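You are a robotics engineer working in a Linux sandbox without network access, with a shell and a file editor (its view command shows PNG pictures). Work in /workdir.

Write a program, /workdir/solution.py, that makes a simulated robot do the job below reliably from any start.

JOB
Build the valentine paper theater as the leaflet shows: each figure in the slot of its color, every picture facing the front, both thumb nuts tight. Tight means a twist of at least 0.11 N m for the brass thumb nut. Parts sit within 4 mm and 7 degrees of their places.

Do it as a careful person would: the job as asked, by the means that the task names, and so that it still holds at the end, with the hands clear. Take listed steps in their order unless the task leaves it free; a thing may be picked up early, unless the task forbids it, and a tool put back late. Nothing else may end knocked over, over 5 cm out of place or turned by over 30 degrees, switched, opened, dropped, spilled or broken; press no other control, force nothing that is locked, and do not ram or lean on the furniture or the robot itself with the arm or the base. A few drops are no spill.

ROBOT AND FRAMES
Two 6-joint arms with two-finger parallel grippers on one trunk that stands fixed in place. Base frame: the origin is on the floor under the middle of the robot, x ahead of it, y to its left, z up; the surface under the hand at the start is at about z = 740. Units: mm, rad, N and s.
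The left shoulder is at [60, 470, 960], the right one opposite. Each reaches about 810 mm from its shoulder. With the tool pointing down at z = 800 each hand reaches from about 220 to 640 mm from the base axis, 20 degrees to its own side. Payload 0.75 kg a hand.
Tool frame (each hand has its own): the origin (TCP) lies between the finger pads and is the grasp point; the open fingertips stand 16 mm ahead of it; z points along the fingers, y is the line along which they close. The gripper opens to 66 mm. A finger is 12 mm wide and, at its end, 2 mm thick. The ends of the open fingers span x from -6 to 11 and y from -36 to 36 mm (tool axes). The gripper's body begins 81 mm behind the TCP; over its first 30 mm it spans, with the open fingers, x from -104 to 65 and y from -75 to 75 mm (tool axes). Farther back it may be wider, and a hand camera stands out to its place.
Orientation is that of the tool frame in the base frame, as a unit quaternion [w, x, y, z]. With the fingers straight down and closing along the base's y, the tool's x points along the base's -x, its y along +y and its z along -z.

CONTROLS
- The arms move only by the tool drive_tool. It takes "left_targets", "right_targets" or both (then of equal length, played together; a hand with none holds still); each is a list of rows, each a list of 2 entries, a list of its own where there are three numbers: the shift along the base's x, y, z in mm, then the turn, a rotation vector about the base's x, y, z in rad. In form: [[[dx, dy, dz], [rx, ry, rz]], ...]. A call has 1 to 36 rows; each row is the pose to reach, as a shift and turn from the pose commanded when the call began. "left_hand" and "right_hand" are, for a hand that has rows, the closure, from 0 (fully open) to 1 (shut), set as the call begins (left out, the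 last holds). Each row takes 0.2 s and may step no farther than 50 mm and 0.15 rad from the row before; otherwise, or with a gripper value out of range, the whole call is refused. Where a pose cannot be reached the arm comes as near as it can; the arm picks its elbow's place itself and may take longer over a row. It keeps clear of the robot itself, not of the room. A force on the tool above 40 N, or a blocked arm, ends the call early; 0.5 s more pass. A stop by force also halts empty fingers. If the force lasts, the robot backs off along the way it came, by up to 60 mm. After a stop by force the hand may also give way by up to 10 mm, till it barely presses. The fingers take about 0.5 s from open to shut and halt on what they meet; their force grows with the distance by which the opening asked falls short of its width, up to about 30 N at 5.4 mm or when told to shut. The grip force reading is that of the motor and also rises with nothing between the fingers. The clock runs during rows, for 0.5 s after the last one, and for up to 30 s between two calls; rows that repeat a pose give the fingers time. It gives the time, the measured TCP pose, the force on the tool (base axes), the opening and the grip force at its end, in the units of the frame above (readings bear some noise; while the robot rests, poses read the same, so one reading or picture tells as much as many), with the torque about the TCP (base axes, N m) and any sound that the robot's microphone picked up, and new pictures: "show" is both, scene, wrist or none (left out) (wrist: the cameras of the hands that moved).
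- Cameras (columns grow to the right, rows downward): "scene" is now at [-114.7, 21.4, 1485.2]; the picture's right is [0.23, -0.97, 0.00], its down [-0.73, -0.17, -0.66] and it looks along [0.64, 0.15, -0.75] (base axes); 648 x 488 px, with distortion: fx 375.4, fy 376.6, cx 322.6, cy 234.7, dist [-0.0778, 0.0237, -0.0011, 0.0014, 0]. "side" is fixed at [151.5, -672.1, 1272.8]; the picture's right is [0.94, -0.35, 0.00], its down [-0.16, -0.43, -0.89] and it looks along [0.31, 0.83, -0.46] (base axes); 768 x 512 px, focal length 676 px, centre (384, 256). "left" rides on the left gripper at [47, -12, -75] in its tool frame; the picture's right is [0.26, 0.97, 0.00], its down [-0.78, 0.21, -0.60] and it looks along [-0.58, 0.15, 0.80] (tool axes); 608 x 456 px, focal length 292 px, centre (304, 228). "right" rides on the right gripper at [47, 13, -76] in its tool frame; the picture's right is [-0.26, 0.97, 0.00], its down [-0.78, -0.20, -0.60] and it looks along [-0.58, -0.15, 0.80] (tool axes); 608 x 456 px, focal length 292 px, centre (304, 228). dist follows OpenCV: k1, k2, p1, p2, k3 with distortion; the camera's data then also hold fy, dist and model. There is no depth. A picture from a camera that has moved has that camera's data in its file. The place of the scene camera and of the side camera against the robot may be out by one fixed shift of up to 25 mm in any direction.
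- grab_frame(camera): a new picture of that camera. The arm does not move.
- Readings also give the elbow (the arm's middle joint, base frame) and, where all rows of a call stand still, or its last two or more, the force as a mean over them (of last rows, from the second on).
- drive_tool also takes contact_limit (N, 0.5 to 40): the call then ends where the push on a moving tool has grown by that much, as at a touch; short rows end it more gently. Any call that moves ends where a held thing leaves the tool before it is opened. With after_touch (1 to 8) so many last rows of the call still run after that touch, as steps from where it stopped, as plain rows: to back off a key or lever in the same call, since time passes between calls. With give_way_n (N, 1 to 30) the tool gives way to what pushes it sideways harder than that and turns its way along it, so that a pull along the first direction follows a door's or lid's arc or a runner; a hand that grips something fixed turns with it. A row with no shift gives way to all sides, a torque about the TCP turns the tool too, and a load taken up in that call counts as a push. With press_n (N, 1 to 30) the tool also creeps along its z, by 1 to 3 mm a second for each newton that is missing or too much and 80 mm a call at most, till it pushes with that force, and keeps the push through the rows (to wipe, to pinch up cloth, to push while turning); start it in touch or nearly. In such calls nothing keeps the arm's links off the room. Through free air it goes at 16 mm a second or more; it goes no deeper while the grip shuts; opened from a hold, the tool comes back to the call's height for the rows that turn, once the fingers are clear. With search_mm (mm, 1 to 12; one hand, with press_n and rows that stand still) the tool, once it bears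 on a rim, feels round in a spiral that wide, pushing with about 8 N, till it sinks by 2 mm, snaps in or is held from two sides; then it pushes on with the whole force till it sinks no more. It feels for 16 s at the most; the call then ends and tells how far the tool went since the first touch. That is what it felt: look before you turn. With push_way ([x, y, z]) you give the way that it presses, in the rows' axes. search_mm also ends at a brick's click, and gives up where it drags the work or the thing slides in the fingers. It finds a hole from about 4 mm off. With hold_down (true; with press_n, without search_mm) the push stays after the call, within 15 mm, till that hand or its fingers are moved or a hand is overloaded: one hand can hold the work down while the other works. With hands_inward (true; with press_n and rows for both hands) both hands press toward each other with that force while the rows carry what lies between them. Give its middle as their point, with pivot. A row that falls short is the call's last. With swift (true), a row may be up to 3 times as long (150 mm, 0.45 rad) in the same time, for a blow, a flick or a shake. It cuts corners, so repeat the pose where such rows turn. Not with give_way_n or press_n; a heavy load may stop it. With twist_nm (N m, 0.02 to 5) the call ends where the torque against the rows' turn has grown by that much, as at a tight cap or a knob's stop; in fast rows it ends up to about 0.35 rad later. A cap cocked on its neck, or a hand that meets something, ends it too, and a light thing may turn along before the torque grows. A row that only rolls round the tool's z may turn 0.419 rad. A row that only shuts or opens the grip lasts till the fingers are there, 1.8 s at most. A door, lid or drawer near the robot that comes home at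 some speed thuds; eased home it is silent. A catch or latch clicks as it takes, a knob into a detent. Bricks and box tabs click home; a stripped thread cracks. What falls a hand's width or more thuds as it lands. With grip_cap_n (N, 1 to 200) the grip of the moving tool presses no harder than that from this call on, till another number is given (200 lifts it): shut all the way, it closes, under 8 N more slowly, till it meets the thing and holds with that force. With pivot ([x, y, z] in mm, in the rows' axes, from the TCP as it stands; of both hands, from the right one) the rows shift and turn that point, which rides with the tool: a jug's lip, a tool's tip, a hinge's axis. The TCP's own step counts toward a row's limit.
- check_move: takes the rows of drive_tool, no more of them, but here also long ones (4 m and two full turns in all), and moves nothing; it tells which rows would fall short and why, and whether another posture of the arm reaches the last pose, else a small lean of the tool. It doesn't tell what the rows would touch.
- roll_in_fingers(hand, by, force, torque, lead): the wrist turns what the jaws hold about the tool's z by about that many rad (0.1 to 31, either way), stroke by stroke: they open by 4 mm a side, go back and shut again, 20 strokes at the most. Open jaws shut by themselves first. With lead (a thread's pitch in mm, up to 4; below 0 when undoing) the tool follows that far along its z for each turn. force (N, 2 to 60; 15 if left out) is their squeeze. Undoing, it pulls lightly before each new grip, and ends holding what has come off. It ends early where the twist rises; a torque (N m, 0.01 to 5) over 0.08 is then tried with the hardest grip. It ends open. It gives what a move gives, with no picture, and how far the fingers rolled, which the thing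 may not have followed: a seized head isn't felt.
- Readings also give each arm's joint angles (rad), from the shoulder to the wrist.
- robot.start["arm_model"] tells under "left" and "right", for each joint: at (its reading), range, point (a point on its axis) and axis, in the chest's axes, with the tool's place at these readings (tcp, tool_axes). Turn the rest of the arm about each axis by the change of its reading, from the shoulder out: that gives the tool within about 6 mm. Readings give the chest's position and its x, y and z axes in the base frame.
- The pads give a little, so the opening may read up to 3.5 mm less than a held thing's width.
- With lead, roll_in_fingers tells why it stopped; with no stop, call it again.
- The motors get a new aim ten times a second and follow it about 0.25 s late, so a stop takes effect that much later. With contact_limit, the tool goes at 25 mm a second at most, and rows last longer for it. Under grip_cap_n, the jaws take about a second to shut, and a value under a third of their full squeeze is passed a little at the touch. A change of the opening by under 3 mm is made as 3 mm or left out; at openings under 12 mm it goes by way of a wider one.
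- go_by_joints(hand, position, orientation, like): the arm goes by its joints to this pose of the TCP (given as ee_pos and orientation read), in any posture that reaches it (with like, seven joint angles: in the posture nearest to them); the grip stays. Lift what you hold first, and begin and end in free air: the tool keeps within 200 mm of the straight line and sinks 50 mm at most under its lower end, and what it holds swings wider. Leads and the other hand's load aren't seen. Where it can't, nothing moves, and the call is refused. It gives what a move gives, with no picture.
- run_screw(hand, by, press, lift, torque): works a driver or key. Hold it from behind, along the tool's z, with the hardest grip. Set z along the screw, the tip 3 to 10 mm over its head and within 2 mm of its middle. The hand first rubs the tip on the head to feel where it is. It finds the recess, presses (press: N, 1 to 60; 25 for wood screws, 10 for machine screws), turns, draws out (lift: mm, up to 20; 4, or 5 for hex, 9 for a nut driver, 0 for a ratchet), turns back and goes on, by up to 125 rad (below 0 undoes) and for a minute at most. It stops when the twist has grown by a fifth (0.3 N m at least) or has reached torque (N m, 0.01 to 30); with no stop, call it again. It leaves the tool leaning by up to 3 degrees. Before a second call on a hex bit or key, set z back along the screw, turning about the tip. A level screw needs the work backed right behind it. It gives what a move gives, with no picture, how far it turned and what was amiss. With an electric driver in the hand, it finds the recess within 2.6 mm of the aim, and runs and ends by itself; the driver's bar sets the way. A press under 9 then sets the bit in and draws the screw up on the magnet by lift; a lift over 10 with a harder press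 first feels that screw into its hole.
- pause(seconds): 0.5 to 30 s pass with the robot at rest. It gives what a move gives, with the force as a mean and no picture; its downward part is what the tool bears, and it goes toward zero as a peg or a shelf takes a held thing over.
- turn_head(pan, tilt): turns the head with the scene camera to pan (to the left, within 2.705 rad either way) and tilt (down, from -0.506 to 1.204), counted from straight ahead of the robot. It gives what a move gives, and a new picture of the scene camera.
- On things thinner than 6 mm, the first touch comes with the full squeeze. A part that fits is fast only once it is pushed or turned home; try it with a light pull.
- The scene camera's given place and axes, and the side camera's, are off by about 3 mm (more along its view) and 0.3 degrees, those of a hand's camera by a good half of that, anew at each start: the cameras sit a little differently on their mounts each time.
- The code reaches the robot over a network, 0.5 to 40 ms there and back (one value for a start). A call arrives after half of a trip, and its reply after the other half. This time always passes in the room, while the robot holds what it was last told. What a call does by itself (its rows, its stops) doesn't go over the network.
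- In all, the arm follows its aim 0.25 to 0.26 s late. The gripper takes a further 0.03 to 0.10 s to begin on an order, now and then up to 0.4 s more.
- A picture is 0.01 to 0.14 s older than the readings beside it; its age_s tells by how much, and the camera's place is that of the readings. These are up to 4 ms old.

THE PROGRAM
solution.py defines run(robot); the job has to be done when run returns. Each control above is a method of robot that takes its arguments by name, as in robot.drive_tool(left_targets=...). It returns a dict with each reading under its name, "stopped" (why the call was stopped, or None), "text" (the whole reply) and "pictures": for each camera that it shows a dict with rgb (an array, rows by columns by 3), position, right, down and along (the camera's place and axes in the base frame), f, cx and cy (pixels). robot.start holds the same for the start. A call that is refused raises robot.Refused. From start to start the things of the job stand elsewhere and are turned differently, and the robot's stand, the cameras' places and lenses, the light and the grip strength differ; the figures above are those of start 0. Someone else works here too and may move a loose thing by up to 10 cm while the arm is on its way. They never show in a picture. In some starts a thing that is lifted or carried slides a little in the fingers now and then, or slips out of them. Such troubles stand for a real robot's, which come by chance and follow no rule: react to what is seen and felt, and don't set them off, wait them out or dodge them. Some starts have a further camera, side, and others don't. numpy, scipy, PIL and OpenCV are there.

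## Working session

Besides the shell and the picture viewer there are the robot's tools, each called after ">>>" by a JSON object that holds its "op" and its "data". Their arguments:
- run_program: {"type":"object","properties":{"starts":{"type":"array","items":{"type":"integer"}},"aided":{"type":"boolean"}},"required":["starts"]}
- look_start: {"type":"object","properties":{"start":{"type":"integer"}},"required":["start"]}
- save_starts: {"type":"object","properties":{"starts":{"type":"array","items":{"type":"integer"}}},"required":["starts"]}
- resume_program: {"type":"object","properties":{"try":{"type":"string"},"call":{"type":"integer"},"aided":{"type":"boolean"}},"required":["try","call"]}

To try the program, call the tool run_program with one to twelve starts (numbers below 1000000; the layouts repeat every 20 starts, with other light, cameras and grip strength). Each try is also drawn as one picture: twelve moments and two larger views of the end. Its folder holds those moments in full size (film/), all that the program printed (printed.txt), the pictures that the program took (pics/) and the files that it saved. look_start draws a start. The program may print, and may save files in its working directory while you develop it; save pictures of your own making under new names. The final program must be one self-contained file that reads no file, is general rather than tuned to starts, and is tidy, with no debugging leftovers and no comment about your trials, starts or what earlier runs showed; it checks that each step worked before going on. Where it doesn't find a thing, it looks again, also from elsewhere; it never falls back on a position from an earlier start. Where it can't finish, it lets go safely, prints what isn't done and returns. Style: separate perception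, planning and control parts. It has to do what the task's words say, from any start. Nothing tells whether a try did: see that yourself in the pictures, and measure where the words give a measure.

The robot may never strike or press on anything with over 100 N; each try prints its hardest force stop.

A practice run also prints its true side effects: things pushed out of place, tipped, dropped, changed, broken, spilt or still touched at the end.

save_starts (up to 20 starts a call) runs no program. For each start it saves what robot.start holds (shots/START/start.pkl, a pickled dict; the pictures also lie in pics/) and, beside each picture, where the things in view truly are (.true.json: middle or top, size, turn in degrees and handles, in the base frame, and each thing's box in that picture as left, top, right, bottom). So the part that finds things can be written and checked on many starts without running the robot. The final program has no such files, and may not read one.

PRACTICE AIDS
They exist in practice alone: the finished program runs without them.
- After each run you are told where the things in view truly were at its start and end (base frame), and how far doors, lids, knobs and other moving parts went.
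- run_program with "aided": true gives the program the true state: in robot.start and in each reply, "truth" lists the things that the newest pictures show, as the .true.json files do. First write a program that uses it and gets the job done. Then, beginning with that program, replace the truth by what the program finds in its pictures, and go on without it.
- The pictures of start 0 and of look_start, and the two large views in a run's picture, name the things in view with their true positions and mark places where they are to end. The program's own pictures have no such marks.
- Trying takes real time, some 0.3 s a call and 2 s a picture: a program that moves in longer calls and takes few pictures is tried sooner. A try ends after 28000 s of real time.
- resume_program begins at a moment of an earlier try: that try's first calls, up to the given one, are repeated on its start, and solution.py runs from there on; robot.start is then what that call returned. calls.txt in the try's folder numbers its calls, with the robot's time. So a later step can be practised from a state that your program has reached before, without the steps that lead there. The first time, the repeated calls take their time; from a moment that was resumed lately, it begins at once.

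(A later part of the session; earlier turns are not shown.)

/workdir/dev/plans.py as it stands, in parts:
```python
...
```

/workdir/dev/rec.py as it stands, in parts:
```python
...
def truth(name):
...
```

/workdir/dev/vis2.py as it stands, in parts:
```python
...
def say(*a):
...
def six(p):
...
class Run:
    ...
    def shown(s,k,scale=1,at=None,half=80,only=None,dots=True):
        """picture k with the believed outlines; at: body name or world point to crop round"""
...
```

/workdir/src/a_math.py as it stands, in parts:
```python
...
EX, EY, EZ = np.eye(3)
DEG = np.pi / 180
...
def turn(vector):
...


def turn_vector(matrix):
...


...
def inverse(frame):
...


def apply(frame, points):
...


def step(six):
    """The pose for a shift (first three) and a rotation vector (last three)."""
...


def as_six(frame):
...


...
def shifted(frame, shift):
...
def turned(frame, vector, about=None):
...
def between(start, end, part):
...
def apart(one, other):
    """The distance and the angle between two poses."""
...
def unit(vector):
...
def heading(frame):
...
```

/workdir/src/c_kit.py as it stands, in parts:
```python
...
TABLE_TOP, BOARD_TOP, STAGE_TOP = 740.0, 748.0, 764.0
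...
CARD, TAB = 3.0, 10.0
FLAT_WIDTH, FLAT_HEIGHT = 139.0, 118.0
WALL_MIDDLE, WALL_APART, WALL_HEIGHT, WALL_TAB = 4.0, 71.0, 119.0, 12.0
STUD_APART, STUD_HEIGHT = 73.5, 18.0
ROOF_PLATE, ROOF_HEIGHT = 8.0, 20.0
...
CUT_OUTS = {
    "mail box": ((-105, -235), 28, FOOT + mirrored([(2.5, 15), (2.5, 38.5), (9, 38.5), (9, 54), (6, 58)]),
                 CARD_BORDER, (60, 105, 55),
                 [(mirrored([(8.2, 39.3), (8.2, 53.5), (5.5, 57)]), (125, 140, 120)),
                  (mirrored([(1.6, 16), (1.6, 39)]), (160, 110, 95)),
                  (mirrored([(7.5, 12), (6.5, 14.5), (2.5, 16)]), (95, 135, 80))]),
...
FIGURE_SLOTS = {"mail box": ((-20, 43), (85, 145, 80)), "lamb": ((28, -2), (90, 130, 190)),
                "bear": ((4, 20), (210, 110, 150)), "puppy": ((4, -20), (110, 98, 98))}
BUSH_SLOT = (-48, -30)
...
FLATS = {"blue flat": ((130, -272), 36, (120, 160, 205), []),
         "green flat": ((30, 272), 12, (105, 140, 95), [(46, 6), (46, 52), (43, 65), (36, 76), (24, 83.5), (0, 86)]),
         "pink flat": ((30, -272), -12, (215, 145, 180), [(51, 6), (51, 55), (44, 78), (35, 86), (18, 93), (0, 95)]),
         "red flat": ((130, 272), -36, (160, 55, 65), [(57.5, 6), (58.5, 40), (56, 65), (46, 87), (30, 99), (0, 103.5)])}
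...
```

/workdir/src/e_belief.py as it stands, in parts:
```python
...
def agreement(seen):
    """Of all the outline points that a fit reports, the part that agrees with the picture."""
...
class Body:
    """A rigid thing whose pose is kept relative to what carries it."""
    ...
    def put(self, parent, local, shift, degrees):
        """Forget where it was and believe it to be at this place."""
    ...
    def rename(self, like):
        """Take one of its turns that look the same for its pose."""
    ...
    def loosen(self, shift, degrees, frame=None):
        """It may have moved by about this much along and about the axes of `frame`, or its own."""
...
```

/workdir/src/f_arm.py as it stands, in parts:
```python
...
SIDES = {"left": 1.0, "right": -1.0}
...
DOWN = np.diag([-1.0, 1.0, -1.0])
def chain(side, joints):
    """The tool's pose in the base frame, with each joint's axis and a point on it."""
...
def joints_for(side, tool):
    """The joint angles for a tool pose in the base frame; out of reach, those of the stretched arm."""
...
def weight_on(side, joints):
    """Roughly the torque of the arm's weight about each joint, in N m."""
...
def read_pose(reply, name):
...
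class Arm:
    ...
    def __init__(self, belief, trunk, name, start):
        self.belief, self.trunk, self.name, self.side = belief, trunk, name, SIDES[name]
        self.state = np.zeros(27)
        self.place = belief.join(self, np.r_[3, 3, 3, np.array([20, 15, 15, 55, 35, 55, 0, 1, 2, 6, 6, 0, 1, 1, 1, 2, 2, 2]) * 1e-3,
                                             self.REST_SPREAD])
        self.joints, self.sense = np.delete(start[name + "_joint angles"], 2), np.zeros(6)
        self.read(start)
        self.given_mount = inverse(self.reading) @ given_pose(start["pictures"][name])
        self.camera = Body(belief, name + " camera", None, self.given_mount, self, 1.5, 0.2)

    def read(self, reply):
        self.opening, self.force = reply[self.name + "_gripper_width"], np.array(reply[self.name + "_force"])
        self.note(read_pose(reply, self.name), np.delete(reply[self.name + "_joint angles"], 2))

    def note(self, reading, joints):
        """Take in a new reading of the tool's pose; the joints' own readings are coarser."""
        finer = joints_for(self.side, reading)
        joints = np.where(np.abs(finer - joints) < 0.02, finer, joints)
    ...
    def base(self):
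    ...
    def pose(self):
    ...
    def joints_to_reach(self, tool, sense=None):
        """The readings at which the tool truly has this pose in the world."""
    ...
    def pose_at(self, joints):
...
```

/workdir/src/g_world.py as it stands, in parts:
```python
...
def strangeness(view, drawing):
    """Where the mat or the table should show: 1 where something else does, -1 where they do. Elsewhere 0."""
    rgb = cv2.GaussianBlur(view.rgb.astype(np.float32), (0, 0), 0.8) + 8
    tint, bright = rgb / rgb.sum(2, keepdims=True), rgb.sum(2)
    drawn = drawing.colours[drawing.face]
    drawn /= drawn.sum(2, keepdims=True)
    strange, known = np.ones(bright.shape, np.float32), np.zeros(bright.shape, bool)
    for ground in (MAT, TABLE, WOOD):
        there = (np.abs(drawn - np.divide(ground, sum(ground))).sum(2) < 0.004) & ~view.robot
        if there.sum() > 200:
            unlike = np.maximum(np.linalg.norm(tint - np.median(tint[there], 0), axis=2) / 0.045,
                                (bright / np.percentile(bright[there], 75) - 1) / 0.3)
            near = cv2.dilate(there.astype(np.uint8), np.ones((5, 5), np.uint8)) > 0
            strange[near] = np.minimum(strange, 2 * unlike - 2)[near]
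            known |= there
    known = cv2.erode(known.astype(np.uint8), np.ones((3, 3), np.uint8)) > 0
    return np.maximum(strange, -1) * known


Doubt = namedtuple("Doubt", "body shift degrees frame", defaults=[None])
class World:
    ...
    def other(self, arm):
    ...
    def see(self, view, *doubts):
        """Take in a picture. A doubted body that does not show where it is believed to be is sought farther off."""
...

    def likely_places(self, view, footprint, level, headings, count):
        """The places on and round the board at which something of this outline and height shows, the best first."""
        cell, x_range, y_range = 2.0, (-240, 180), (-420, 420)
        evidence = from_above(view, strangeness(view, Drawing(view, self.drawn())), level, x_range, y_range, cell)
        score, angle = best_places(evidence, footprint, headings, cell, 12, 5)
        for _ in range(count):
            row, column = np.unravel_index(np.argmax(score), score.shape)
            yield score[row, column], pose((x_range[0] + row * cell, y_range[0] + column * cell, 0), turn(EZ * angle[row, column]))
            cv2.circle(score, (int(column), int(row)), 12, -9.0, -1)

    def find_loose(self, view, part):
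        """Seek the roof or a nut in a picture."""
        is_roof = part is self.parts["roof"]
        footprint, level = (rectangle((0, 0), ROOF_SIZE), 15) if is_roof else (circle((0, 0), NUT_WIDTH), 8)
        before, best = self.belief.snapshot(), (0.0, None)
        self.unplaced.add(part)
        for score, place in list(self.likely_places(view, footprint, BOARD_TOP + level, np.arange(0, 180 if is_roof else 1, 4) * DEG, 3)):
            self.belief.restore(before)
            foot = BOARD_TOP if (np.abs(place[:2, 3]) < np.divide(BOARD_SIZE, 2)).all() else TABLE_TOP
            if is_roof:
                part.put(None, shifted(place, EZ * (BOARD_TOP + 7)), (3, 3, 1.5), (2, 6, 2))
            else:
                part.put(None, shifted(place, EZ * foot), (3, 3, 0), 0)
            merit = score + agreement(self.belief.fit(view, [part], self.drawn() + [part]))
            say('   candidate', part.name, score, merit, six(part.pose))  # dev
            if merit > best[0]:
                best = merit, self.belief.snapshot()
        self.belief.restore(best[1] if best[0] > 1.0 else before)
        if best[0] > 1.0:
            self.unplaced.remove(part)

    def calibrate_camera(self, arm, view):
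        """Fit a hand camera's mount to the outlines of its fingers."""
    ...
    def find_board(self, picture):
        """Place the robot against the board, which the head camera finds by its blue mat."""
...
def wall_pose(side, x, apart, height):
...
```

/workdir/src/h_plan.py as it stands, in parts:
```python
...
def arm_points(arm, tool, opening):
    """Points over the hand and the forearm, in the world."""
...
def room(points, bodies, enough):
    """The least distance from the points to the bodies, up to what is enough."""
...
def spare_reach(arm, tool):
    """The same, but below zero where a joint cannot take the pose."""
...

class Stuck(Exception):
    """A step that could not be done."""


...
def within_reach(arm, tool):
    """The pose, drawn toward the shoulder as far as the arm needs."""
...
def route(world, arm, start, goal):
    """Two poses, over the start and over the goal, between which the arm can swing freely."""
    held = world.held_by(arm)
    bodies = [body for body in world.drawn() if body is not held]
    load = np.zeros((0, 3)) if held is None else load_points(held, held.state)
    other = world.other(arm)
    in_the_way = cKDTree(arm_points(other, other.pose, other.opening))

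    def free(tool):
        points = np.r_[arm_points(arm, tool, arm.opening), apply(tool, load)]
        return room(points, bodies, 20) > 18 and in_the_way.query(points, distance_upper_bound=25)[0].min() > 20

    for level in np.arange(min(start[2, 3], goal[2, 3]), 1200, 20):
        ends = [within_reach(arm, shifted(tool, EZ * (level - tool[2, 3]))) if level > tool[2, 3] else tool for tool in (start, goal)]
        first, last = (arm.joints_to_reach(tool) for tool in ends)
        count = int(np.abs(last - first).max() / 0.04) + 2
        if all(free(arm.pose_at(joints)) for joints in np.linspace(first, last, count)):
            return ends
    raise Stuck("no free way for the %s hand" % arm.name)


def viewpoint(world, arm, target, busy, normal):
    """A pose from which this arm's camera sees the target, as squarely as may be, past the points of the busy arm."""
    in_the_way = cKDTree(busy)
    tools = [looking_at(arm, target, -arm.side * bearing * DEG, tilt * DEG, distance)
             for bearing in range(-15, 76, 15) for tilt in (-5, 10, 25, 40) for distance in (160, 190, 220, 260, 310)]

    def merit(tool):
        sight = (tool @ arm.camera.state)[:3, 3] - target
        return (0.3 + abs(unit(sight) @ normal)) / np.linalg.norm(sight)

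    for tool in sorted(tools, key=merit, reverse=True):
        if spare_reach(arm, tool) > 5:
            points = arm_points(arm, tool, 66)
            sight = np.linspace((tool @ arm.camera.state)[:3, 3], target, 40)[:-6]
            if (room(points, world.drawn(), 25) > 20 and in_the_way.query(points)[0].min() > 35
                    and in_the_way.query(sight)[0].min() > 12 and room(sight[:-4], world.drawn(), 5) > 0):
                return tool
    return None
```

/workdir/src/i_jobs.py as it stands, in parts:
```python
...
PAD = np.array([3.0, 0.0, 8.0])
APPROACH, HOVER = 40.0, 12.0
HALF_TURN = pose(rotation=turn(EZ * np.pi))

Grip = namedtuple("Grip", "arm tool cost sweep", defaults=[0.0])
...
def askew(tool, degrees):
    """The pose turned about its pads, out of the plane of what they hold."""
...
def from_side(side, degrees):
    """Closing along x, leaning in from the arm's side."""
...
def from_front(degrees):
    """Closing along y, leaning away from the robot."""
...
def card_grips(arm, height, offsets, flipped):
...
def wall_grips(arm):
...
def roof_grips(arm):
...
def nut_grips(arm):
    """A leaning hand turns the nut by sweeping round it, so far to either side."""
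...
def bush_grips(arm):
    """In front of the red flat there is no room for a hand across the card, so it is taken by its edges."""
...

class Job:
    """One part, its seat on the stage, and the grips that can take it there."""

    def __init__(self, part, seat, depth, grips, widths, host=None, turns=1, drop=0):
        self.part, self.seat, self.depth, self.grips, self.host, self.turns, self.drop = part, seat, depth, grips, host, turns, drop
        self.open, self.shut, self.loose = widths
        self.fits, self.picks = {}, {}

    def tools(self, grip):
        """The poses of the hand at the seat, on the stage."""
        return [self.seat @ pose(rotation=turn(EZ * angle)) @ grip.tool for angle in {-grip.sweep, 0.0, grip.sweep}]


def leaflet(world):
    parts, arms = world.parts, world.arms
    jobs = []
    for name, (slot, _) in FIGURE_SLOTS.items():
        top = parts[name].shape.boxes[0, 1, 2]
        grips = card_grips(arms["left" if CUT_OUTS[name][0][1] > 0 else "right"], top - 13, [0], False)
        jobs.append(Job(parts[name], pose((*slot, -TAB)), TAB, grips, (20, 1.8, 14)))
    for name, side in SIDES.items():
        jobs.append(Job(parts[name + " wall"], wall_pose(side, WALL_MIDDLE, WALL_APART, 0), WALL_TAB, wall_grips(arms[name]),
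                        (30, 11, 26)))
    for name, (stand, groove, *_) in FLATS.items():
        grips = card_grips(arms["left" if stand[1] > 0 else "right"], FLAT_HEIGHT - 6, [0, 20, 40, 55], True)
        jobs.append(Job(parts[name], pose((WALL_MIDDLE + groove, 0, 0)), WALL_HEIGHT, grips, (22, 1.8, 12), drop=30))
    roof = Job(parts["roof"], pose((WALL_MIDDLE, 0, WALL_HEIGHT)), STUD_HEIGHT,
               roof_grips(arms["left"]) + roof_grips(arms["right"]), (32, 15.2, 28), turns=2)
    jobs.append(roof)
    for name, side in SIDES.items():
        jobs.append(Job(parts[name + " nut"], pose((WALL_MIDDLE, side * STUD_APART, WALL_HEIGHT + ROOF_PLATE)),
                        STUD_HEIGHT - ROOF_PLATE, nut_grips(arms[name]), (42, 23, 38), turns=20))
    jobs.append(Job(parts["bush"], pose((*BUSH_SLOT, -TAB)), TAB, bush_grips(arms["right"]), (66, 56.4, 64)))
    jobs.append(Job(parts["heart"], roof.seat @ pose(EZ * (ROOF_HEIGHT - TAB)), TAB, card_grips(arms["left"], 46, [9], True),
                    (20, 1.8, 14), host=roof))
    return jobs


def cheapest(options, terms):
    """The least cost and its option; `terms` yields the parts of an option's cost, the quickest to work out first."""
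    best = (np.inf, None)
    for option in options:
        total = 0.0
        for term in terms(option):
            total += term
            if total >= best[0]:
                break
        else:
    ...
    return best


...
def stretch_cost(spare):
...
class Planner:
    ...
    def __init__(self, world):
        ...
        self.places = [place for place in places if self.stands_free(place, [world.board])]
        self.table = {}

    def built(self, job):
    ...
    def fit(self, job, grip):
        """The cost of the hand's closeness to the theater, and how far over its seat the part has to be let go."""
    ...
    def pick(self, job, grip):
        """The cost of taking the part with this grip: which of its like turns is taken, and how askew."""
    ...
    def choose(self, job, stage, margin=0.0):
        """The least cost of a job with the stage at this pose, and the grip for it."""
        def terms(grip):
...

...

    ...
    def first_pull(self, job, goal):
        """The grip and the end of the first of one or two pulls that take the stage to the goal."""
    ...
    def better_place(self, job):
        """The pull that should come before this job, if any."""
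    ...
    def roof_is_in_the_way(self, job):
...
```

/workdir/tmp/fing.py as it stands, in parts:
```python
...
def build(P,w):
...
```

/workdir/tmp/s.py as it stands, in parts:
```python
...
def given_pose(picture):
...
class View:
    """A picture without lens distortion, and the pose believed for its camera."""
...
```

View /workdir/tmp/a.png

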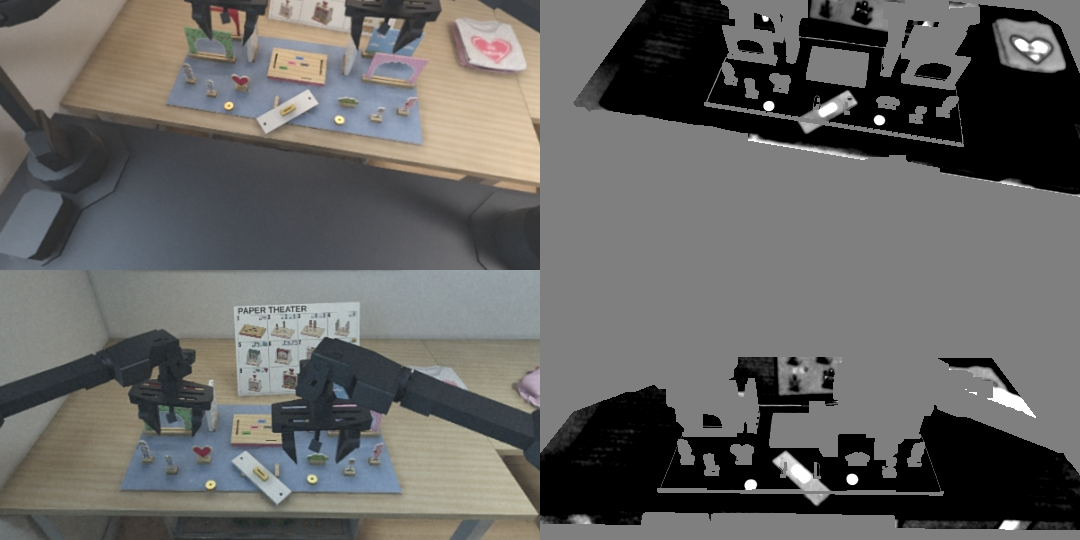

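```bash
cd /workdir; export OMP_NUM_THREADS=1 OPENBLAS_NUM_THREADS=1; sed -i 's|axis=2) / 0.045,|axis=2) / 0.038,|; s|75) - 1) / 0.3)|75) - 1) / 0.25)|; s|(3, 3, 1.5), (2, 6, 2))|(3, 3, 2), (4, 6, 2))|' src/g_world.py
cat > src/j_hand.py <<'E'
# ============================================================================
# Control: moving one soft arm to true poses
# ============================================================================

class Lag:
    """How far each joint rests from its command: a bias, a sag under weight, and friction against its last way."""

    def __init__(self):
        self.terms = np.array([[1, 1.5, 0, 0, 0, 0], [0, 2.5, 3.3, 13, 5, 0],
                               [3.5, 2.5, 3, 2.3, 1.6, 3.3], [0, 1.4, 1.7, 0, 0, 0]]).T * 1e-3
        spread = np.array([[1, 2, 2, 1, 1, 1], [0, 0.7, 1, 6, 6, 0], [2, 2, 2, 1.5, 1.5, 2], [0, 0.7, 0.8, 2, 2, 0]]).T * 1e-3
        self.covariance = spread[:, :, None] ** 2 * np.eye(4)

    @staticmethod
    def factors(weight, way):
        return np.c_[np.ones(6), weight, -way, -way * np.abs(weight)]

    def of(self, weight, way):
        return (self.terms * self.factors(weight, way)).sum(1)

    def learn(self, weight, way, seen, moved):
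        factors = self.factors(weight, way)
        self.covariance[:, 0, 0] += 0.0003 ** 2
        along = np.einsum("jab,jb->ja", self.covariance, factors)
        gain = along / ((along * factors).sum(1) + 0.002 ** 2)[:, None] * moved[:, None]
        self.terms += gain * np.clip(seen - self.of(weight, way), -0.01, 0.01)[:, None]
        self.covariance -= gain[:, :, None] * along[:, None, :]


def eased(count):
    """The parts of a move at which its rows end: even steps, and shorter ones at the end."""
    return np.r_[np.arange(1, count), count - 0.35, count - 0.1, count] / count


class Hand:
    ROW_SHIFT, ROW_TURN, ROWS = 48.0, 0.145, 36

    def __init__(self, robot, world, name):
        self.robot, self.world, self.name, self.arm = robot, world, name, world.arms[name]
        self.lag, self.way = Lag(), np.zeros(6)
        self.aimed = self.arm.joints.copy()
        self.command = self.command_for(self.aimed, self.way)

    @property
    def aim(self):
        return self.arm.pose_at(self.aimed)

    def command_for(self, joints, way):
        return chain(self.arm.side, joints - self.lag.of(weight_on(self.arm.side, joints), way))[0]

    def take_in(self, reply):
        for arm in self.world.arms.values():
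            arm.read(reply)
        return reply

    def synchronise(self):
        """Go to the present place by an absolute command, so that the robot's command is known exactly."""
        self.aimed, self.way = self.arm.joints.copy(), np.zeros(6)
        self.command = self.command_for(self.aimed, self.way)
        x, y, z, w = Rotation.from_matrix(self.command[:3, :3]).as_quat()
        try:
            self.take_in(self.robot.go_by_joints(hand=self.name, position=self.command[:3, 3].tolist(), orientation=[w, x, y, z],
                                                 like=np.insert(self.aimed, 2, 0).tolist()))
        except self.robot.Refused:
            self.command = self.arm.reading

    def send(self, commands, closure=None):
        """Play commanded poses as rows, in as many calls as they need."""
        rows, last, options = [], self.command, {}
        for command in commands:
            shift, angle = apart(last, command)
            count = int(max(shift / self.ROW_SHIFT, angle / self.ROW_TURN)) + 1
            rows += [between(last, command, (k + 1) / count) for k in range(count)]
            last = command
        if closure is not None:
            options[self.name + "_hand"] = float(closure)
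        for part in np.array_split(np.array(rows), (len(rows) - 1) // self.ROWS + 1):
            options[self.name + "_targets"] = [[(row[:3, 3] - self.command[:3, 3]).tolist(),
                                                turn_vector(row @ inverse(self.command)).tolist()] for row in part]
            reply = self.take_in(self.robot.drive_tool(**options))
            self.command = part[-1]
            if reply["stopped"] or "out of reach" in reply["text"]:
                say('STOP', self.name, reply["stopped"], reply["text"][:300])  # dev
                self.synchronise()
                raise Trouble("the %s arm stopped: %s" % (self.name, reply["stopped"] or "out of reach"))

    def follow(self, path, free):
        """Drive through joint angles, given as they should read."""
        commands, before = [], self.arm.joints
        for joints in path:
            self.way = np.clip(self.way + (joints - self.aimed) / 0.0005, -1, 1)
            self.aimed = joints
            commands.append(self.command_for(joints, self.way))
        self.send(commands)
        if free:
            self.lag.learn(self.arm.weight, self.way, self.arm.joints - joints_for(self.arm.side, self.command),
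                           (self.arm.joints - before) * self.way > 0.002)

    def swing(self, tool):
        """Go to a pose with all joints turning evenly."""
        start, end = self.aimed, self.arm.joints_to_reach(tool)
        count = int(max(np.abs(end - start) * (600, 600, 450, 300, 300, 300)) / 40) + 1
        self.follow([start + (end - start) * part for part in eased(count)], True)

    def glide(self, *tools, pace=20.0, free=False):
        """Go through poses along straight lines, by so many mm a row."""
        path = []
        for start, end in zip((self.aim,) + tools, tools):
            shift, angle = apart(start, end)
            count = int(max(shift, angle * 250) / pace) + 1
            parts = eased(count) if end is tools[-1] else np.arange(1, count + 1) / count
            path += [self.arm.joints_to_reach(between(start, end, part)) for part in parts]
        self.follow(path, free)

    def travel(self, tool):
        """Go to a pose over whatever is in between."""
        if np.dot(apart(self.aim, tool), (1, 200)) < 8:
            return self.glide(tool)
        over_start, over_goal = route(self.world, self.arm, self.aim, tool)
        if apart(self.aim, over_start)[0] > 1:
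            self.glide(over_start, free=True)
        self.swing(over_goal)
        if apart(over_goal, tool)[0] > 1:
            self.glide(tool, free=True)

    def park(self):
        rest = self.world.trunk.pose @ pose((250, self.arm.side * 340, 1050), DOWN)
        if apart(self.aim, rest)[0] > 15:
            self.travel(rest)

    def settle(self, tool, tolerance=1.0, tries=3):
        """Shift the aim by what is still missing."""
        for _ in range(tries):
            missing = tool[:3, 3] - self.arm.pose[:3, 3]
            if np.linalg.norm(missing) < tolerance:
                break
            self.glide(shifted(self.aim, 0.7 * missing))

    def back_off(self, distance=APPROACH):
        self.glide(self.aim @ pose(-EZ * distance), pace=8)

    def open_to(self, width):
        if abs(self.arm.opening - width) > 1.5 or not width:
            self.send([self.command] * 3, np.clip(1 - width / 66, 0, 1))

    def picture(self):
        return View(self.robot.grab_frame(camera=self.name)["pictures"][self.name], self.arm.camera)

    def look(self, *doubts):
        return self.world.see(self.picture(), *doubts)


E
cat > src/k_skills.py <<'E'
# ============================================================================
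# Control: taking a part, setting it in, screwing a nut down, pulling the stage
# ============================================================================

class SlotSearch:
    """Where a slot is likeliest to be against where it is seen, given the spots at which a part did not go in."""

    def __init__(self):
        self.spots = np.stack(np.meshgrid(*[np.arange(-3, 3.1, 0.15)] * 2, indexing="ij"), -1)
        self.weight = np.exp(-(self.spots ** 2).sum(-1) / 1.5) + 0.03

    def missed_at(self, spot):
        self.weight *= 1 - 0.6 * np.exp(-((self.spots - spot) ** 2).sum(-1) / 0.7)

    def best(self):
        return self.spots.reshape(-1, 2)[np.argmax(cv2.GaussianBlur(self.weight, (0, 0), 4))]


class Handling:
    """One part on its way from where it lies to its seat."""

    PRESS = 4.5

    def __init__(self, crew, job, grip):
        self.world, self.planner, self.job, self.grip, self.part, self.arm = crew.world, crew.planner, job, grip, job.part, grip.arm
        self.hand, self.watcher = crew.hands[grip.arm], crew.hands[crew.world.other(grip.arm)]
        self.offset = np.zeros(3)

    @property
    def pads(self):
        return self.arm.pose @ pose(PAD)

    def take(self):
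        part, hand, job = self.part, self.hand, self.job
        like, skew = self.planner.pick(job, self.grip)[1]
        part.rename(like)
        local = askew(self.grip.tool, skew)
        doubt = Doubt(part, (5, 5, 2), (4, 4, 5)) if job.turns > 1 else Doubt(part, 1, 3)
        self.watcher.park()
        hand.open_to(job.open)
        hand.travel(part.pose @ local @ pose(-EZ * APPROACH))
        for distance in (APPROACH / 2, 0):
            seen = hand.look(doubt)
            say('  approach', part.name, np.round(seen[part], 2), agreement(seen))  # dev
            if job.turns > 1 and agreement({part: seen[part]}) < 0.35:
                hand.back_off(APPROACH - 2 * distance + 20)
                raise Trouble("the %s is not where it was seen" % part.name)
            hand.glide(part.pose @ local @ pose(-EZ * distance), pace=8, free=distance > 0)
        hand.settle(part.pose @ local)
        hand.open_to(0)
        say('  closed', self.arm.opening, six(inverse(local) @ inverse(part.pose) @ self.arm.pose), self.arm.force)  # dev
        if not self.holds():
            hand.open_to(job.open)
            hand.back_off()
            raise Trouble("the fingers did not get the " + part.name)
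        self.origin = part.pose
        self.lie_in_pads()
        hand.glide(shifted(hand.aim, EZ * 25), pace=6)

    def holds(self):
        return abs(self.arm.opening - self.job.shut) < 1 + self.job.shut / 12

    def lie_in_pads(self):
        """The pads turn the part into their plane; in that plane it stays where they met it."""
        planned = inverse(self.grip.tool @ pose(PAD))
        off = as_six(inverse(self.pads) @ self.part.pose @ inverse(planned)) * (1, 0, 1, 0, 1, 0)
        self.part.put(self.arm, pose(PAD) @ step(off) @ planned, 0, 0)
        self.part.loosen((0.7, 0.15, 0.7), (0.4, 0.4 if self.grip.sweep else 1.2, 0.4), self.pads)

    def tool_for(self, height, aside=(0, 0)):
        """The aim that puts the part this high over its seat."""
        return self.job.seat_pose() @ pose(np.r_[aside, height] + self.offset) @ inverse(self.part.state)

    def error(self):
        return (inverse(self.job.seat_pose()) @ self.part.pose)[:3, 3]

    def check_hold(self):
        if not self.holds():
            raise Trouble("the %s left the fingers" % self.part.name)

    def measure(self, unrest=1.0):
        """Look at the held part and the theater with both hands' cameras."""
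        self.check_hold()
        tilt = 0 if self.grip.sweep else 1
        self.part.loosen(np.multiply((0.25, 0.05, 0.25), unrest), np.multiply((0.1, 0.7, 0.1), unrest * tilt), self.pads)
        self.world.stage.loosen((0.4, 0.4, 0), (0, 0, 0.3))
        doubts = Doubt(self.world.stage, (4, 4, 0), (0, 0, 3)), Doubt(self.part, (3, 0, 3), (0, 6, 0), self.pads)
        seen = [hand.look(*doubts) for hand in (self.watcher, self.hand)]
        say('  measure', six(inverse(self.job.seat_pose()) @ self.part.pose), 'grip', six(self.part.state @ self.grip.tool), 'F', self.arm.force, *[np.round(s[self.part], 2) for s in seen], *[agreement(s) for s in seen])  # dev
        return seen

    def bring(self):
        """Carry the part over its seat, and set the other hand to watch."""
        job, world = self.job, self.world
        self.hand.travel(self.tool_for(job.depth + HOVER))
        self.check_hold()
        tools = [world.stage.pose @ shifted(tool, EZ * height) for tool in job.tools(self.grip)
                 for height in (0, job.depth / 2, job.depth + HOVER)]
        busy = np.concatenate([arm_points(self.arm, tool, job.loose) for tool in tools + [tools[0] @ pose(-EZ * APPROACH)]])
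        mouth = apply(job.seat_pose(), (0, 0, job.depth + 8))
        self.watcher.open_to(66)
        lookout = viewpoint(world, self.watcher.arm, mouth, busy, world.stage.pose[:3, :3] @ job.facing)
        say('  lookout', None if lookout is None else (lookout @ self.watcher.arm.camera.state)[:3, 3] - mouth)  # dev
        if lookout is not None:
            self.watcher.travel(lookout)
        self.measure(2)

    def lower(self, goal, aim, aside):
        """Lower the part to this height over its seat, unless something holds it up."""
        while self.error()[2] > goal and self.error()[2] - aim < self.PRESS and aim > goal - self.PRESS:
            inside = self.job.depth - self.error()[2]
            aim -= np.clip(min(inside, aim - goal + 2), 2.5, 25)
            self.hand.glide(self.tool_for(aim, aside), pace=4)
            if inside > 15:
                self.offset[:2] -= 0.5 * (self.error()[:2] - aside)
            say('     lower', aim, self.error(), self.arm.force)  # dev
        return aim

    def insert(self):
        """Dip the part at its slot until it goes in, and push it home."""
        job, hand, search = self.job, self.hand, SlotSearch()
        hand.glide(self.tool_for(job.depth + 5), pace=4, free=True)
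        self.measure()
        self.offset -= 0.6 * (self.error() - EZ * (job.depth + 5))
        for attempt in range(40):
            aside, aim = search.best(), job.depth - 3.5
            way_up = [shifted(hand.aim, EZ * 9), self.tool_for(job.depth + 4, aside)] if attempt else []
            hand.glide(*way_up, self.tool_for(aim, aside), pace=3)
            say('    peck', aside, self.error() - EZ * job.depth, self.arm.force)  # dev
            if self.error()[2] < job.depth - 0.8 or attempt % 3 == 0:
                aim = self.lower(job.depth - 2.5, aim, aside)
            if self.error()[2] < job.depth - 2.5:
                goal = max(job.thread, self.planner.fit(job, self.grip)[1]) + 0.3
                self.lower(goal, aim, aside)
                self.measure()
                if self.error()[2] < goal + 1.5:
                    return
                say('    NOT HOME')  # dev
            elif attempt % 2 == 0 or job.drop:
                self.measure()
            search.missed_at(self.error()[:2])
            self.offset[:2] -= 0.5 * (self.error()[:2] - aside)
        raise Trouble("the %s does not go in" % self.part.name)

    def let_go(self):
        job, hand = self.job, self.hand
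        pressed = self.arm.pose[2, 3] - hand.aim[2, 3] + self.offset[2]
        hand.glide(shifted(hand.aim, EZ * np.clip(pressed - 1, 0, self.PRESS)))
        hand.open_to(job.loose)
        self.part.put(job.base, job.seat_on_base, *job.play)
        self.world.stage.loosen((0.7, 0.7, 0), (0, 0, 0.5))
        hand.back_off()
        doubts = Doubt(self.world.stage, (4, 4, 0), (0, 0, 3)), Doubt(self.part, (2, 2, 3 + job.drop / 3), 3)
        seen = [one.look(*doubts) for one in (self.watcher, hand)]
        say('  left', six(inverse(job.seat_pose()) @ self.part.pose), *[np.round(s[self.part], 2) for s in seen], 'stage', six(self.world.stage.pose))  # dev
        return seen


class Screwing:
    """Turns a nut down its stud, stroke by stroke, from where the hand has set it on."""

    PITCH, TIGHT, SEATING = 1.0, 0.2, 0.08

    def __init__(self, handling):
        self.world, self.job, self.grip, self.hand = handling.world, handling.job, handling.grip, handling.hand
        self.arm, self.nut = self.hand.arm, handling.part
        self.turned, self.running = 0.0, []

    def tool_at(self, angle):
        return self.job.seat_pose() @ pose(EZ * 1.5, turn(EZ * angle)) @ self.grip.tool

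    def stroke(self, start):
        """Turn clockwise from this angle to the end of the sweep. Tells whether the nut got tight."""
        angle, firm, stride, pressed = start, 0, 18 * DEG, 1.0
        held, axis = self.hand.aim, self.job.seat_pose()[:3, 3]
        trace = []  # dev
        while angle > -self.grip.sweep + DEG:
            angle -= min(stride, angle + self.grip.sweep)
            self.hand.glide(shifted(turned(held, EZ * (angle - start), axis), -EZ * pressed), pace=30)
            twist = -self.arm.twist / -self.arm.pose[2, 2]
            extra = twist - (np.median(self.running[-20:]) if self.running else twist)
            trace.append((twist, *(inverse(held) @ turned(self.arm.pose, EZ * (start - angle), axis) @ pose(PAD))[:3, 3] - PAD))  # dev
            firm = firm + 1 if extra > self.TIGHT else 0
            if firm == 2:
                break
            if extra > self.SEATING:
                stride, pressed = 5 * DEG, 3.0
            else:
                stride, pressed = 18 * DEG, 1.0
                self.running.append(twist)
        self.turned += start - angle
        say('    stroke', self.turned / 2 / np.pi, np.array(trace)[:, 0], 'off', np.abs(np.array(trace)[:, 1:]).max(0).round(1), self.arm.opening, self.arm.force)  # dev
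        self.angle = angle
        return firm == 2

    def grip_again(self):
        hand, sweep = self.hand, self.grip.sweep
        hand.open_to(self.job.loose)
        height = max(0.0, self.job.thread - self.PITCH * self.turned / (2 * np.pi))
        self.nut.put(self.job.base, self.job.seat_on_base @ pose(EZ * height), (0.2, 0.2, 0.7), 0)
        self.world.stage.loosen((1.5, 1.5, 0), (0, 0, 1))
        count = int((sweep - self.angle) / (18 * DEG)) + 2
        hand.glide(*[self.tool_at(angle) for angle in np.linspace(self.angle, sweep + 4 * DEG, count)[1:]], pace=40)
        seen = hand.look(Doubt(self.world.stage, (6, 6, 0), (0, 0, 6)))
        hand.glide(self.tool_at(sweep), pace=10, free=True)
        hand.settle(self.tool_at(sweep), 1.3, 2)
        say('    regrip', agreement(seen), 'nut', (inverse(self.job.seat_pose()) @ self.nut.pose)[2, 3], np.round(seen[self.nut], 2), 'stage', six(self.world.stage.pose), (self.arm.pose - self.tool_at(sweep))[:3, 3])  # dev
        hand.open_to(0)
        if abs(self.arm.opening - self.job.shut) > 3:
            raise Trouble("the fingers did not get the " + self.nut.name)

    def run(self):
        tight, before = self.stroke(0.0), False
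        while not (tight and before):
            if self.turned > 2 * np.pi * (self.job.thread / self.PITCH + 4):
                raise Trouble("the %s does not get tight" % self.nut.name)
            self.grip_again()
            before, tight = tight, self.stroke(self.grip.sweep)


def pull_stage(crew, grip, goal, tolerance=3.0):
    """Take the stage by its rim or a wall and slide it over the mat."""
    world, hand = crew.world, crew.hands[grip.arm]
    stage, by_rim = world.stage, grip.tool[2, 3] < 15
    doubt = Doubt(stage, (5, 5, 0), (0, 0, 5))
    width = 16 if by_rim else 24
    crew.hands[world.other(grip.arm)].park()
    hand.open_to(width)
    away = pose(EZ * APPROACH) @ grip.tool if by_rim else grip.tool @ pose(-EZ * APPROACH)
    hand.travel(stage.pose @ away)
    hand.look(doubt)
    near = between(grip.tool, away, 0.3)
    hand.glide(stage.pose @ near, pace=8, free=True)
    hand.look(doubt)
    hand.settle(stage.pose @ near, 0.8)
    for _ in range(5):
        hand.glide(shifted(hand.aim, (stage.pose @ grip.tool - hand.arm.pose)[:3, 3]), pace=4)
        say('  at handle', six(inverse(stage.pose @ grip.tool) @ hand.arm.pose), hand.arm.force)  # dev
        if apart(hand.arm.pose, stage.pose @ grip.tool)[0] < 2.5:
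            break
        hand.glide(stage.pose @ near, pace=4)
        hand.look(doubt)
        hand.settle(stage.pose @ near, 0.8)
    hand.open_to(0)
    gripped = abs(hand.arm.opening - 11) < 2.5
    say('  gripped', hand.arm.opening)  # dev
    for _ in range(4 * gripped):
        start, held = stage.pose, inverse(stage.pose) @ hand.arm.pose
        if np.dot(apart(start, goal), (1, 80)) < tolerance:
            break
        count = int(np.dot(apart(start, goal), (1, 150)) / 15) + 1
        slack = hand.aim[:3, 3] - hand.arm.pose[:3, 3]
        hand.glide(*[shifted(between(start, goal, (k + 1) / count) @ held, slack * (1, 1, 0) - EZ) for k in range(count)], pace=7)
        world.slide_stage(hand.arm.pose @ inverse(held), hand.arm.pose[:3, 3])
        seen = hand.look(doubt), crew.look_from_head(doubt)
        say('  pulled', six(inverse(goal) @ stage.pose), *[agreement(s) for s in seen], hand.arm.force, hand.arm.opening)  # dev
    hand.open_to(width)
    stage.loosen((1, 1, 0), (0, 0, 1))
    hand.glide(stage.pose @ away, pace=6)
    hand.look(doubt)
    say('  stage at', six(stage.pose), truth('stage'))  # dev


E
cat > src/l_run.py <<'E'
# ============================================================================
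# The job from start to end
# ============================================================================

class Crew:
    def __init__(self, robot):
        self.robot, self.world = robot, World(robot.start)
        self.hands = {arm: Hand(robot, self.world, name) for name, arm in self.world.arms.items()}
        self.planner = Planner(self.world)

    def head_view(self):
        return View(self.robot.grab_frame(camera="scene")["pictures"]["scene"], self.world.head)

    def look_from_head(self, *doubts):
        return self.world.see(self.head_view(), *doubts)

    def park(self):
        for hand in self.hands.values():
            hand.park()

    def survey(self):
        """Find the board, and learn from a few looks at it how each arm truly stands."""
        world, pictures = self.world, self.robot.start["pictures"]
        seen = world.find_board(pictures["scene"])[2]
        say('board', agreement(seen), six(world.trunk.pose))  # dev
        for arm, hand in self.hands.items():
            world.calibrate_camera(arm, View(pictures[arm.name], arm.camera))
            hand.synchronise()
        for arm, hand in self.hands.items():
            self.park()
            for tool in (pose((-110, arm.side * 170, 1000), from_front(20)), pose((-60, arm.side * 150, 960), from_front(30)),
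                         pose((-50, arm.side * 110, 950), from_side(arm.side, 40))):
                hand.travel(within_reach(arm, tool))
                seen = hand.look()
                say('calibrate', agreement(seen), arm.state[3:9] * 1e3)  # dev
        self.find_loose()

    def find_loose(self):
        world = self.world
        loose = [job.part for job in self.planner.jobs if job.turns > 1 and job.part.parent is None]
        world.unplaced.update(loose)
        self.park()
        view = self.head_view()
        world.see(view, Doubt(world.stage, (30, 30, 0), (0, 0, 15)))
        for part in loose:
            world.find_loose(view, part)
        nuts = [part for part in loose if part.name.endswith("nut")]
        for nut, place in zip(nuts, sorted((nut.pose for nut in nuts), key=lambda place: -place[1, 3])):
            nut.put(None, place, (2, 2, 0), 0)
        for job in self.planner.jobs:
            job.picks.clear()

    def park_roof(self):
        job = self.planner.roof
        grip = cheapest(job.grips, lambda one: (one.cost, self.planner.pick(job, one)[0],
                                                stretch_cost(spare_reach(one.arm, Planner.ROOF_REST @ one.tool))))[1]
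        handling = Handling(self, job, grip)
        handling.take()
        hand, rest = handling.hand, Planner.ROOF_REST @ inverse(job.part.state)
        hand.travel(shifted(rest, EZ * 15))
        hand.settle(shifted(rest, EZ * 15), 1.5)
        hand.glide(shifted(hand.aim, -EZ * 16.5), pace=4)
        hand.open_to(job.open)
        job.part.put(None, Planner.ROOF_REST, (2, 2, 0.3), (0.3, 0.3, 2))
        hand.back_off()
        seen = hand.look(Doubt(job.part, (5, 5, 2), 4))
        say('parked', six(job.part.pose), seen[job.part])  # dev
        job.picks.clear()

    def make_way(self, job):
        for _ in range(5):
            pull = self.planner.better_place(job)
            if self.planner.roof_is_in_the_way(job):
                say('PARK ROOF')  # dev
                self.park_roof()
            elif pull:
                say('PULL', pull[0].arm.name, six(pull[0].tool), six(pull[1]))  # dev
                pull_stage(self, *pull)
            else:
                break

    def do(self, job):
        self.make_way(job)
        cost, grip = self.planner.choose(job, self.world.stage.pose)
        if grip is None:
            raise Trouble("no hand can bring the %s to its place" % job.part.name)
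        say('JOB', job.part.name, grip.arm.name, cost, 'tilt', np.arccos(-grip.tool[2, 2]) / DEG, 'sweep', grip.sweep / DEG, 'drop', self.planner.fit(job, grip)[1], 'skew', self.planner.pick(job, grip)[1][1])  # dev
        handling = Handling(self, job, grip)
        handling.take()
        handling.bring()
        handling.insert()
        if job.thread:
            handling.watcher.park()
            Screwing(handling).run()
        handling.let_go()


def run(robot):
    crew = Crew(robot)
    crew.survey()
    home = crew.world.stage.pose
    for job in crew.planner.jobs:
        crew.do(job)
    for _ in range(3):
        pull = crew.planner.first_pull(None, home)
        if np.dot(apart(crew.world.stage.pose, home), (1, 80)) < 5 or not pull:
            break
        pull_stage(crew, *pull)
    crew.park()
E
python3 - <<'E'
p='/workdir/src/i_jobs.py'; s=open(p).read()
a=s.index('class Job:'); b=s.index('def cheapest')
s=s[:a]+'''class Job:
    """One part, its seat on the stage, and the grips that can take it there.

    depth: how far it goes down from where it enters. widths: the fingers' opening round it, on it and when they let go.
    play: how far, in mm and degrees, it may sit off. turns: in how many turns about the vertical it looks the same.
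    drop: how far over its seat it may be let go. thread: the part of the depth that it has to be screwed down.
    """

    def __init__(self, stage, part, seat, depth, grips, widths, play, facing=EX, host=None, turns=1, drop=0, thread=0):
        self.part, self.seat, self.depth, self.grips, self.play, self.facing = part, seat, depth, grips, play, facing
        self.turns, self.drop, self.thread = turns, drop, thread
        self.open, self.shut, self.loose = widths
        self.base, self.seat_on_base = (host.part, inverse(host.seat) @ seat) if host else (stage, seat)
        self.fits, self.picks = {}, {}

    def seat_pose(self):
        return self.base.pose @ self.seat_on_base

    def tools(self, grip):
        """The poses of the hand at the seat, on the stage."""
        return [self.seat @ pose(rotation=turn(EZ * angle)) @ grip.tool for angle in {-grip.sweep, 0.0, grip.sweep}]


def leaflet(world):
    """The jobs in the leaflet's order."""
    arms, jobs = world.arms, {}
    card_play = (0.2, 0.2, 0.1), (0.3, 1.5, 0.5)

    def add(name, *details, **more):
        jobs[name] = Job(world.stage, world.parts[name], *details, **more)

    def beside(stand):
        return arms["left" if stand[1] > 0 else "right"]

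    for name, (slot, _) in FIGURE_SLOTS.items():
        grips = card_grips(beside(CUT_OUTS[name][0]), world.parts[name].shape.boxes[0, 1, 2] - 13, [0], False)
        add(name, pose((*slot, -TAB)), TAB, grips, (20, 1.8, 14), card_play)
    for name, side in SIDES.items():
        add(name + " wall", wall_pose(side, WALL_MIDDLE, WALL_APART, 0), WALL_TAB, wall_grips(arms[name]), (30, 11, 26),
            ((0.2, 0.2, 0.1), (0.15, 0.1, 0.2)), facing=EY)
    for name, (stand, groove, *_) in FLATS.items():
        grips = card_grips(beside(stand), FLAT_HEIGHT - 6, [0, 20, 40, 55], True)
        add(name, pose((WALL_MIDDLE + groove, 0, 0)), WALL_HEIGHT, grips, (22, 1.8, 12), ((0.3, 0.4, 0.3), 0.15),
            facing=unit((1, np.sign(stand[1]), 0)), drop=30)
    add("roof", pose((WALL_MIDDLE, 0, WALL_HEIGHT)), STUD_HEIGHT, roof_grips(arms["left"]) + roof_grips(arms["right"]),
        (32, 15.2, 28), ((1, 1, 0.2), (0.1, 0.2, 0.7)), facing=unit((1, 0, 1)), turns=2)
    for name, side in SIDES.items():
        add(name + " nut", pose((WALL_MIDDLE, side * STUD_APART, WALL_HEIGHT + ROOF_PLATE)), STUD_HEIGHT - ROOF_PLATE,
            nut_grips(arms[name]), (42, 23, 38), ((0.2, 0.2, 0.5), 0), turns=20, thread=6)
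    add("bush", pose((*BUSH_SLOT, -TAB)), TAB, bush_grips(arms["right"]), (66, 56.4, 66), card_play, facing=EY)
    add("heart", jobs["roof"].seat @ pose(EZ * (ROOF_HEIGHT - TAB)), TAB, card_grips(arms["left"], 46, [9], True),
        (20, 1.8, 14), card_play, host=jobs["roof"])
    return list(jobs.values())


'''+s[b:]
s=s.replace("        self.table = {}\n","        self.roof = next(job for job in self.jobs if job.part.name == \"roof\")\n        self.table = {}\n")
s=s.replace('HALF_TURN = pose(rotation=turn(EZ * np.pi))\n','')
open(p,'w').write(s)
p='/workdir/src/h_plan.py'; s=open(p).read()
s=s.replace('class Stuck(Exception):\n    """A step that could not be done."""','class Trouble(Exception):\n    """A step that did not work."""').replace('raise Stuck','raise Trouble')
s=s.replace('''        return room(points, bodies, 20) > 18 and in_the_way.query(points, distance_upper_bound=25)[0].min() > 20
''','''        return room(points, bodies, 20) > 18 and in_the_way.query(points, distance_upper_bound=25)[0].min() > keep_off
''').replace('''    def free(tool):''','''    keep_off = min(20.0, in_the_way.query(arm_points(arm, start, arm.opening))[0].min() - 4)

    def free(tool):''').replace("other.opening))\n\n    keep_off","other.opening))\n    keep_off")
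s=s.replace("for bearing in range(-15, 76, 15) for tilt in (-5, 10, 25, 40)","for bearing in range(-15, 106, 15) for tilt in (-5, 10, 25, 40)")
open(p,'w').write(s)
p='/workdir/src/f_arm.py'; s=open(p).read()
s=s.replace('''        self.opening, self.force = reply[self.name + "_gripper_width"], np.array(reply[self.name + "_force"])
        self.note(read_pose(reply, self.name), np.delete(reply[self.name + "_joint angles"], 2))

    def note(self, reading, joints):
        """Take in a new reading of the tool's pose; the joints' own readings are coarser."""
''','''        """Take in a reply. The tool's pose gives the joint angles more finely than their own readings do."""
        reading, joints = read_pose(reply, self.name), np.delete(reply[self.name + "_joint angles"], 2)
        self.opening, self.twist = reply[self.name + "_gripper_width"], reading[:3, 2] @ reply[self.name + "_ft_torque"]
        self.force = np.array(reply[self.name + "_force"])  # dev
''').replace('''        self.given_mount = inverse(self.reading) @ given_pose(start["pictures"][name])
        self.camera = Body(belief, name + " camera", None, self.given_mount, self, 1.5, 0.2)''','''        mount = inverse(self.reading) @ given_pose(start["pictures"][name])
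        self.camera = Body(belief, name + " camera", None, mount, self, 1.5, 0.2)''')
open(p,'w').write(s)
p='/workdir/src/g_world.py'; s=open(p).read()
s=s.replace('''    def likely_places(''','''    def slide_stage(self, place, about):
        """The stage was pulled to about this place by a hand at that point."""
        self.stage.put(None, pose((*place[:2, 3], STAGE_TOP), turn(EZ * heading(place))), 0, 0)
        self.stage.loosen((1.5, 1.5, 0), (0, 0, 2.5), pose(about))

    def likely_places(''')
open(p,'w').write(s)
E
dev/build.sh; mkdir -p bak; cp -r src bak/src_$(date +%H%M)
```

```text
built
```

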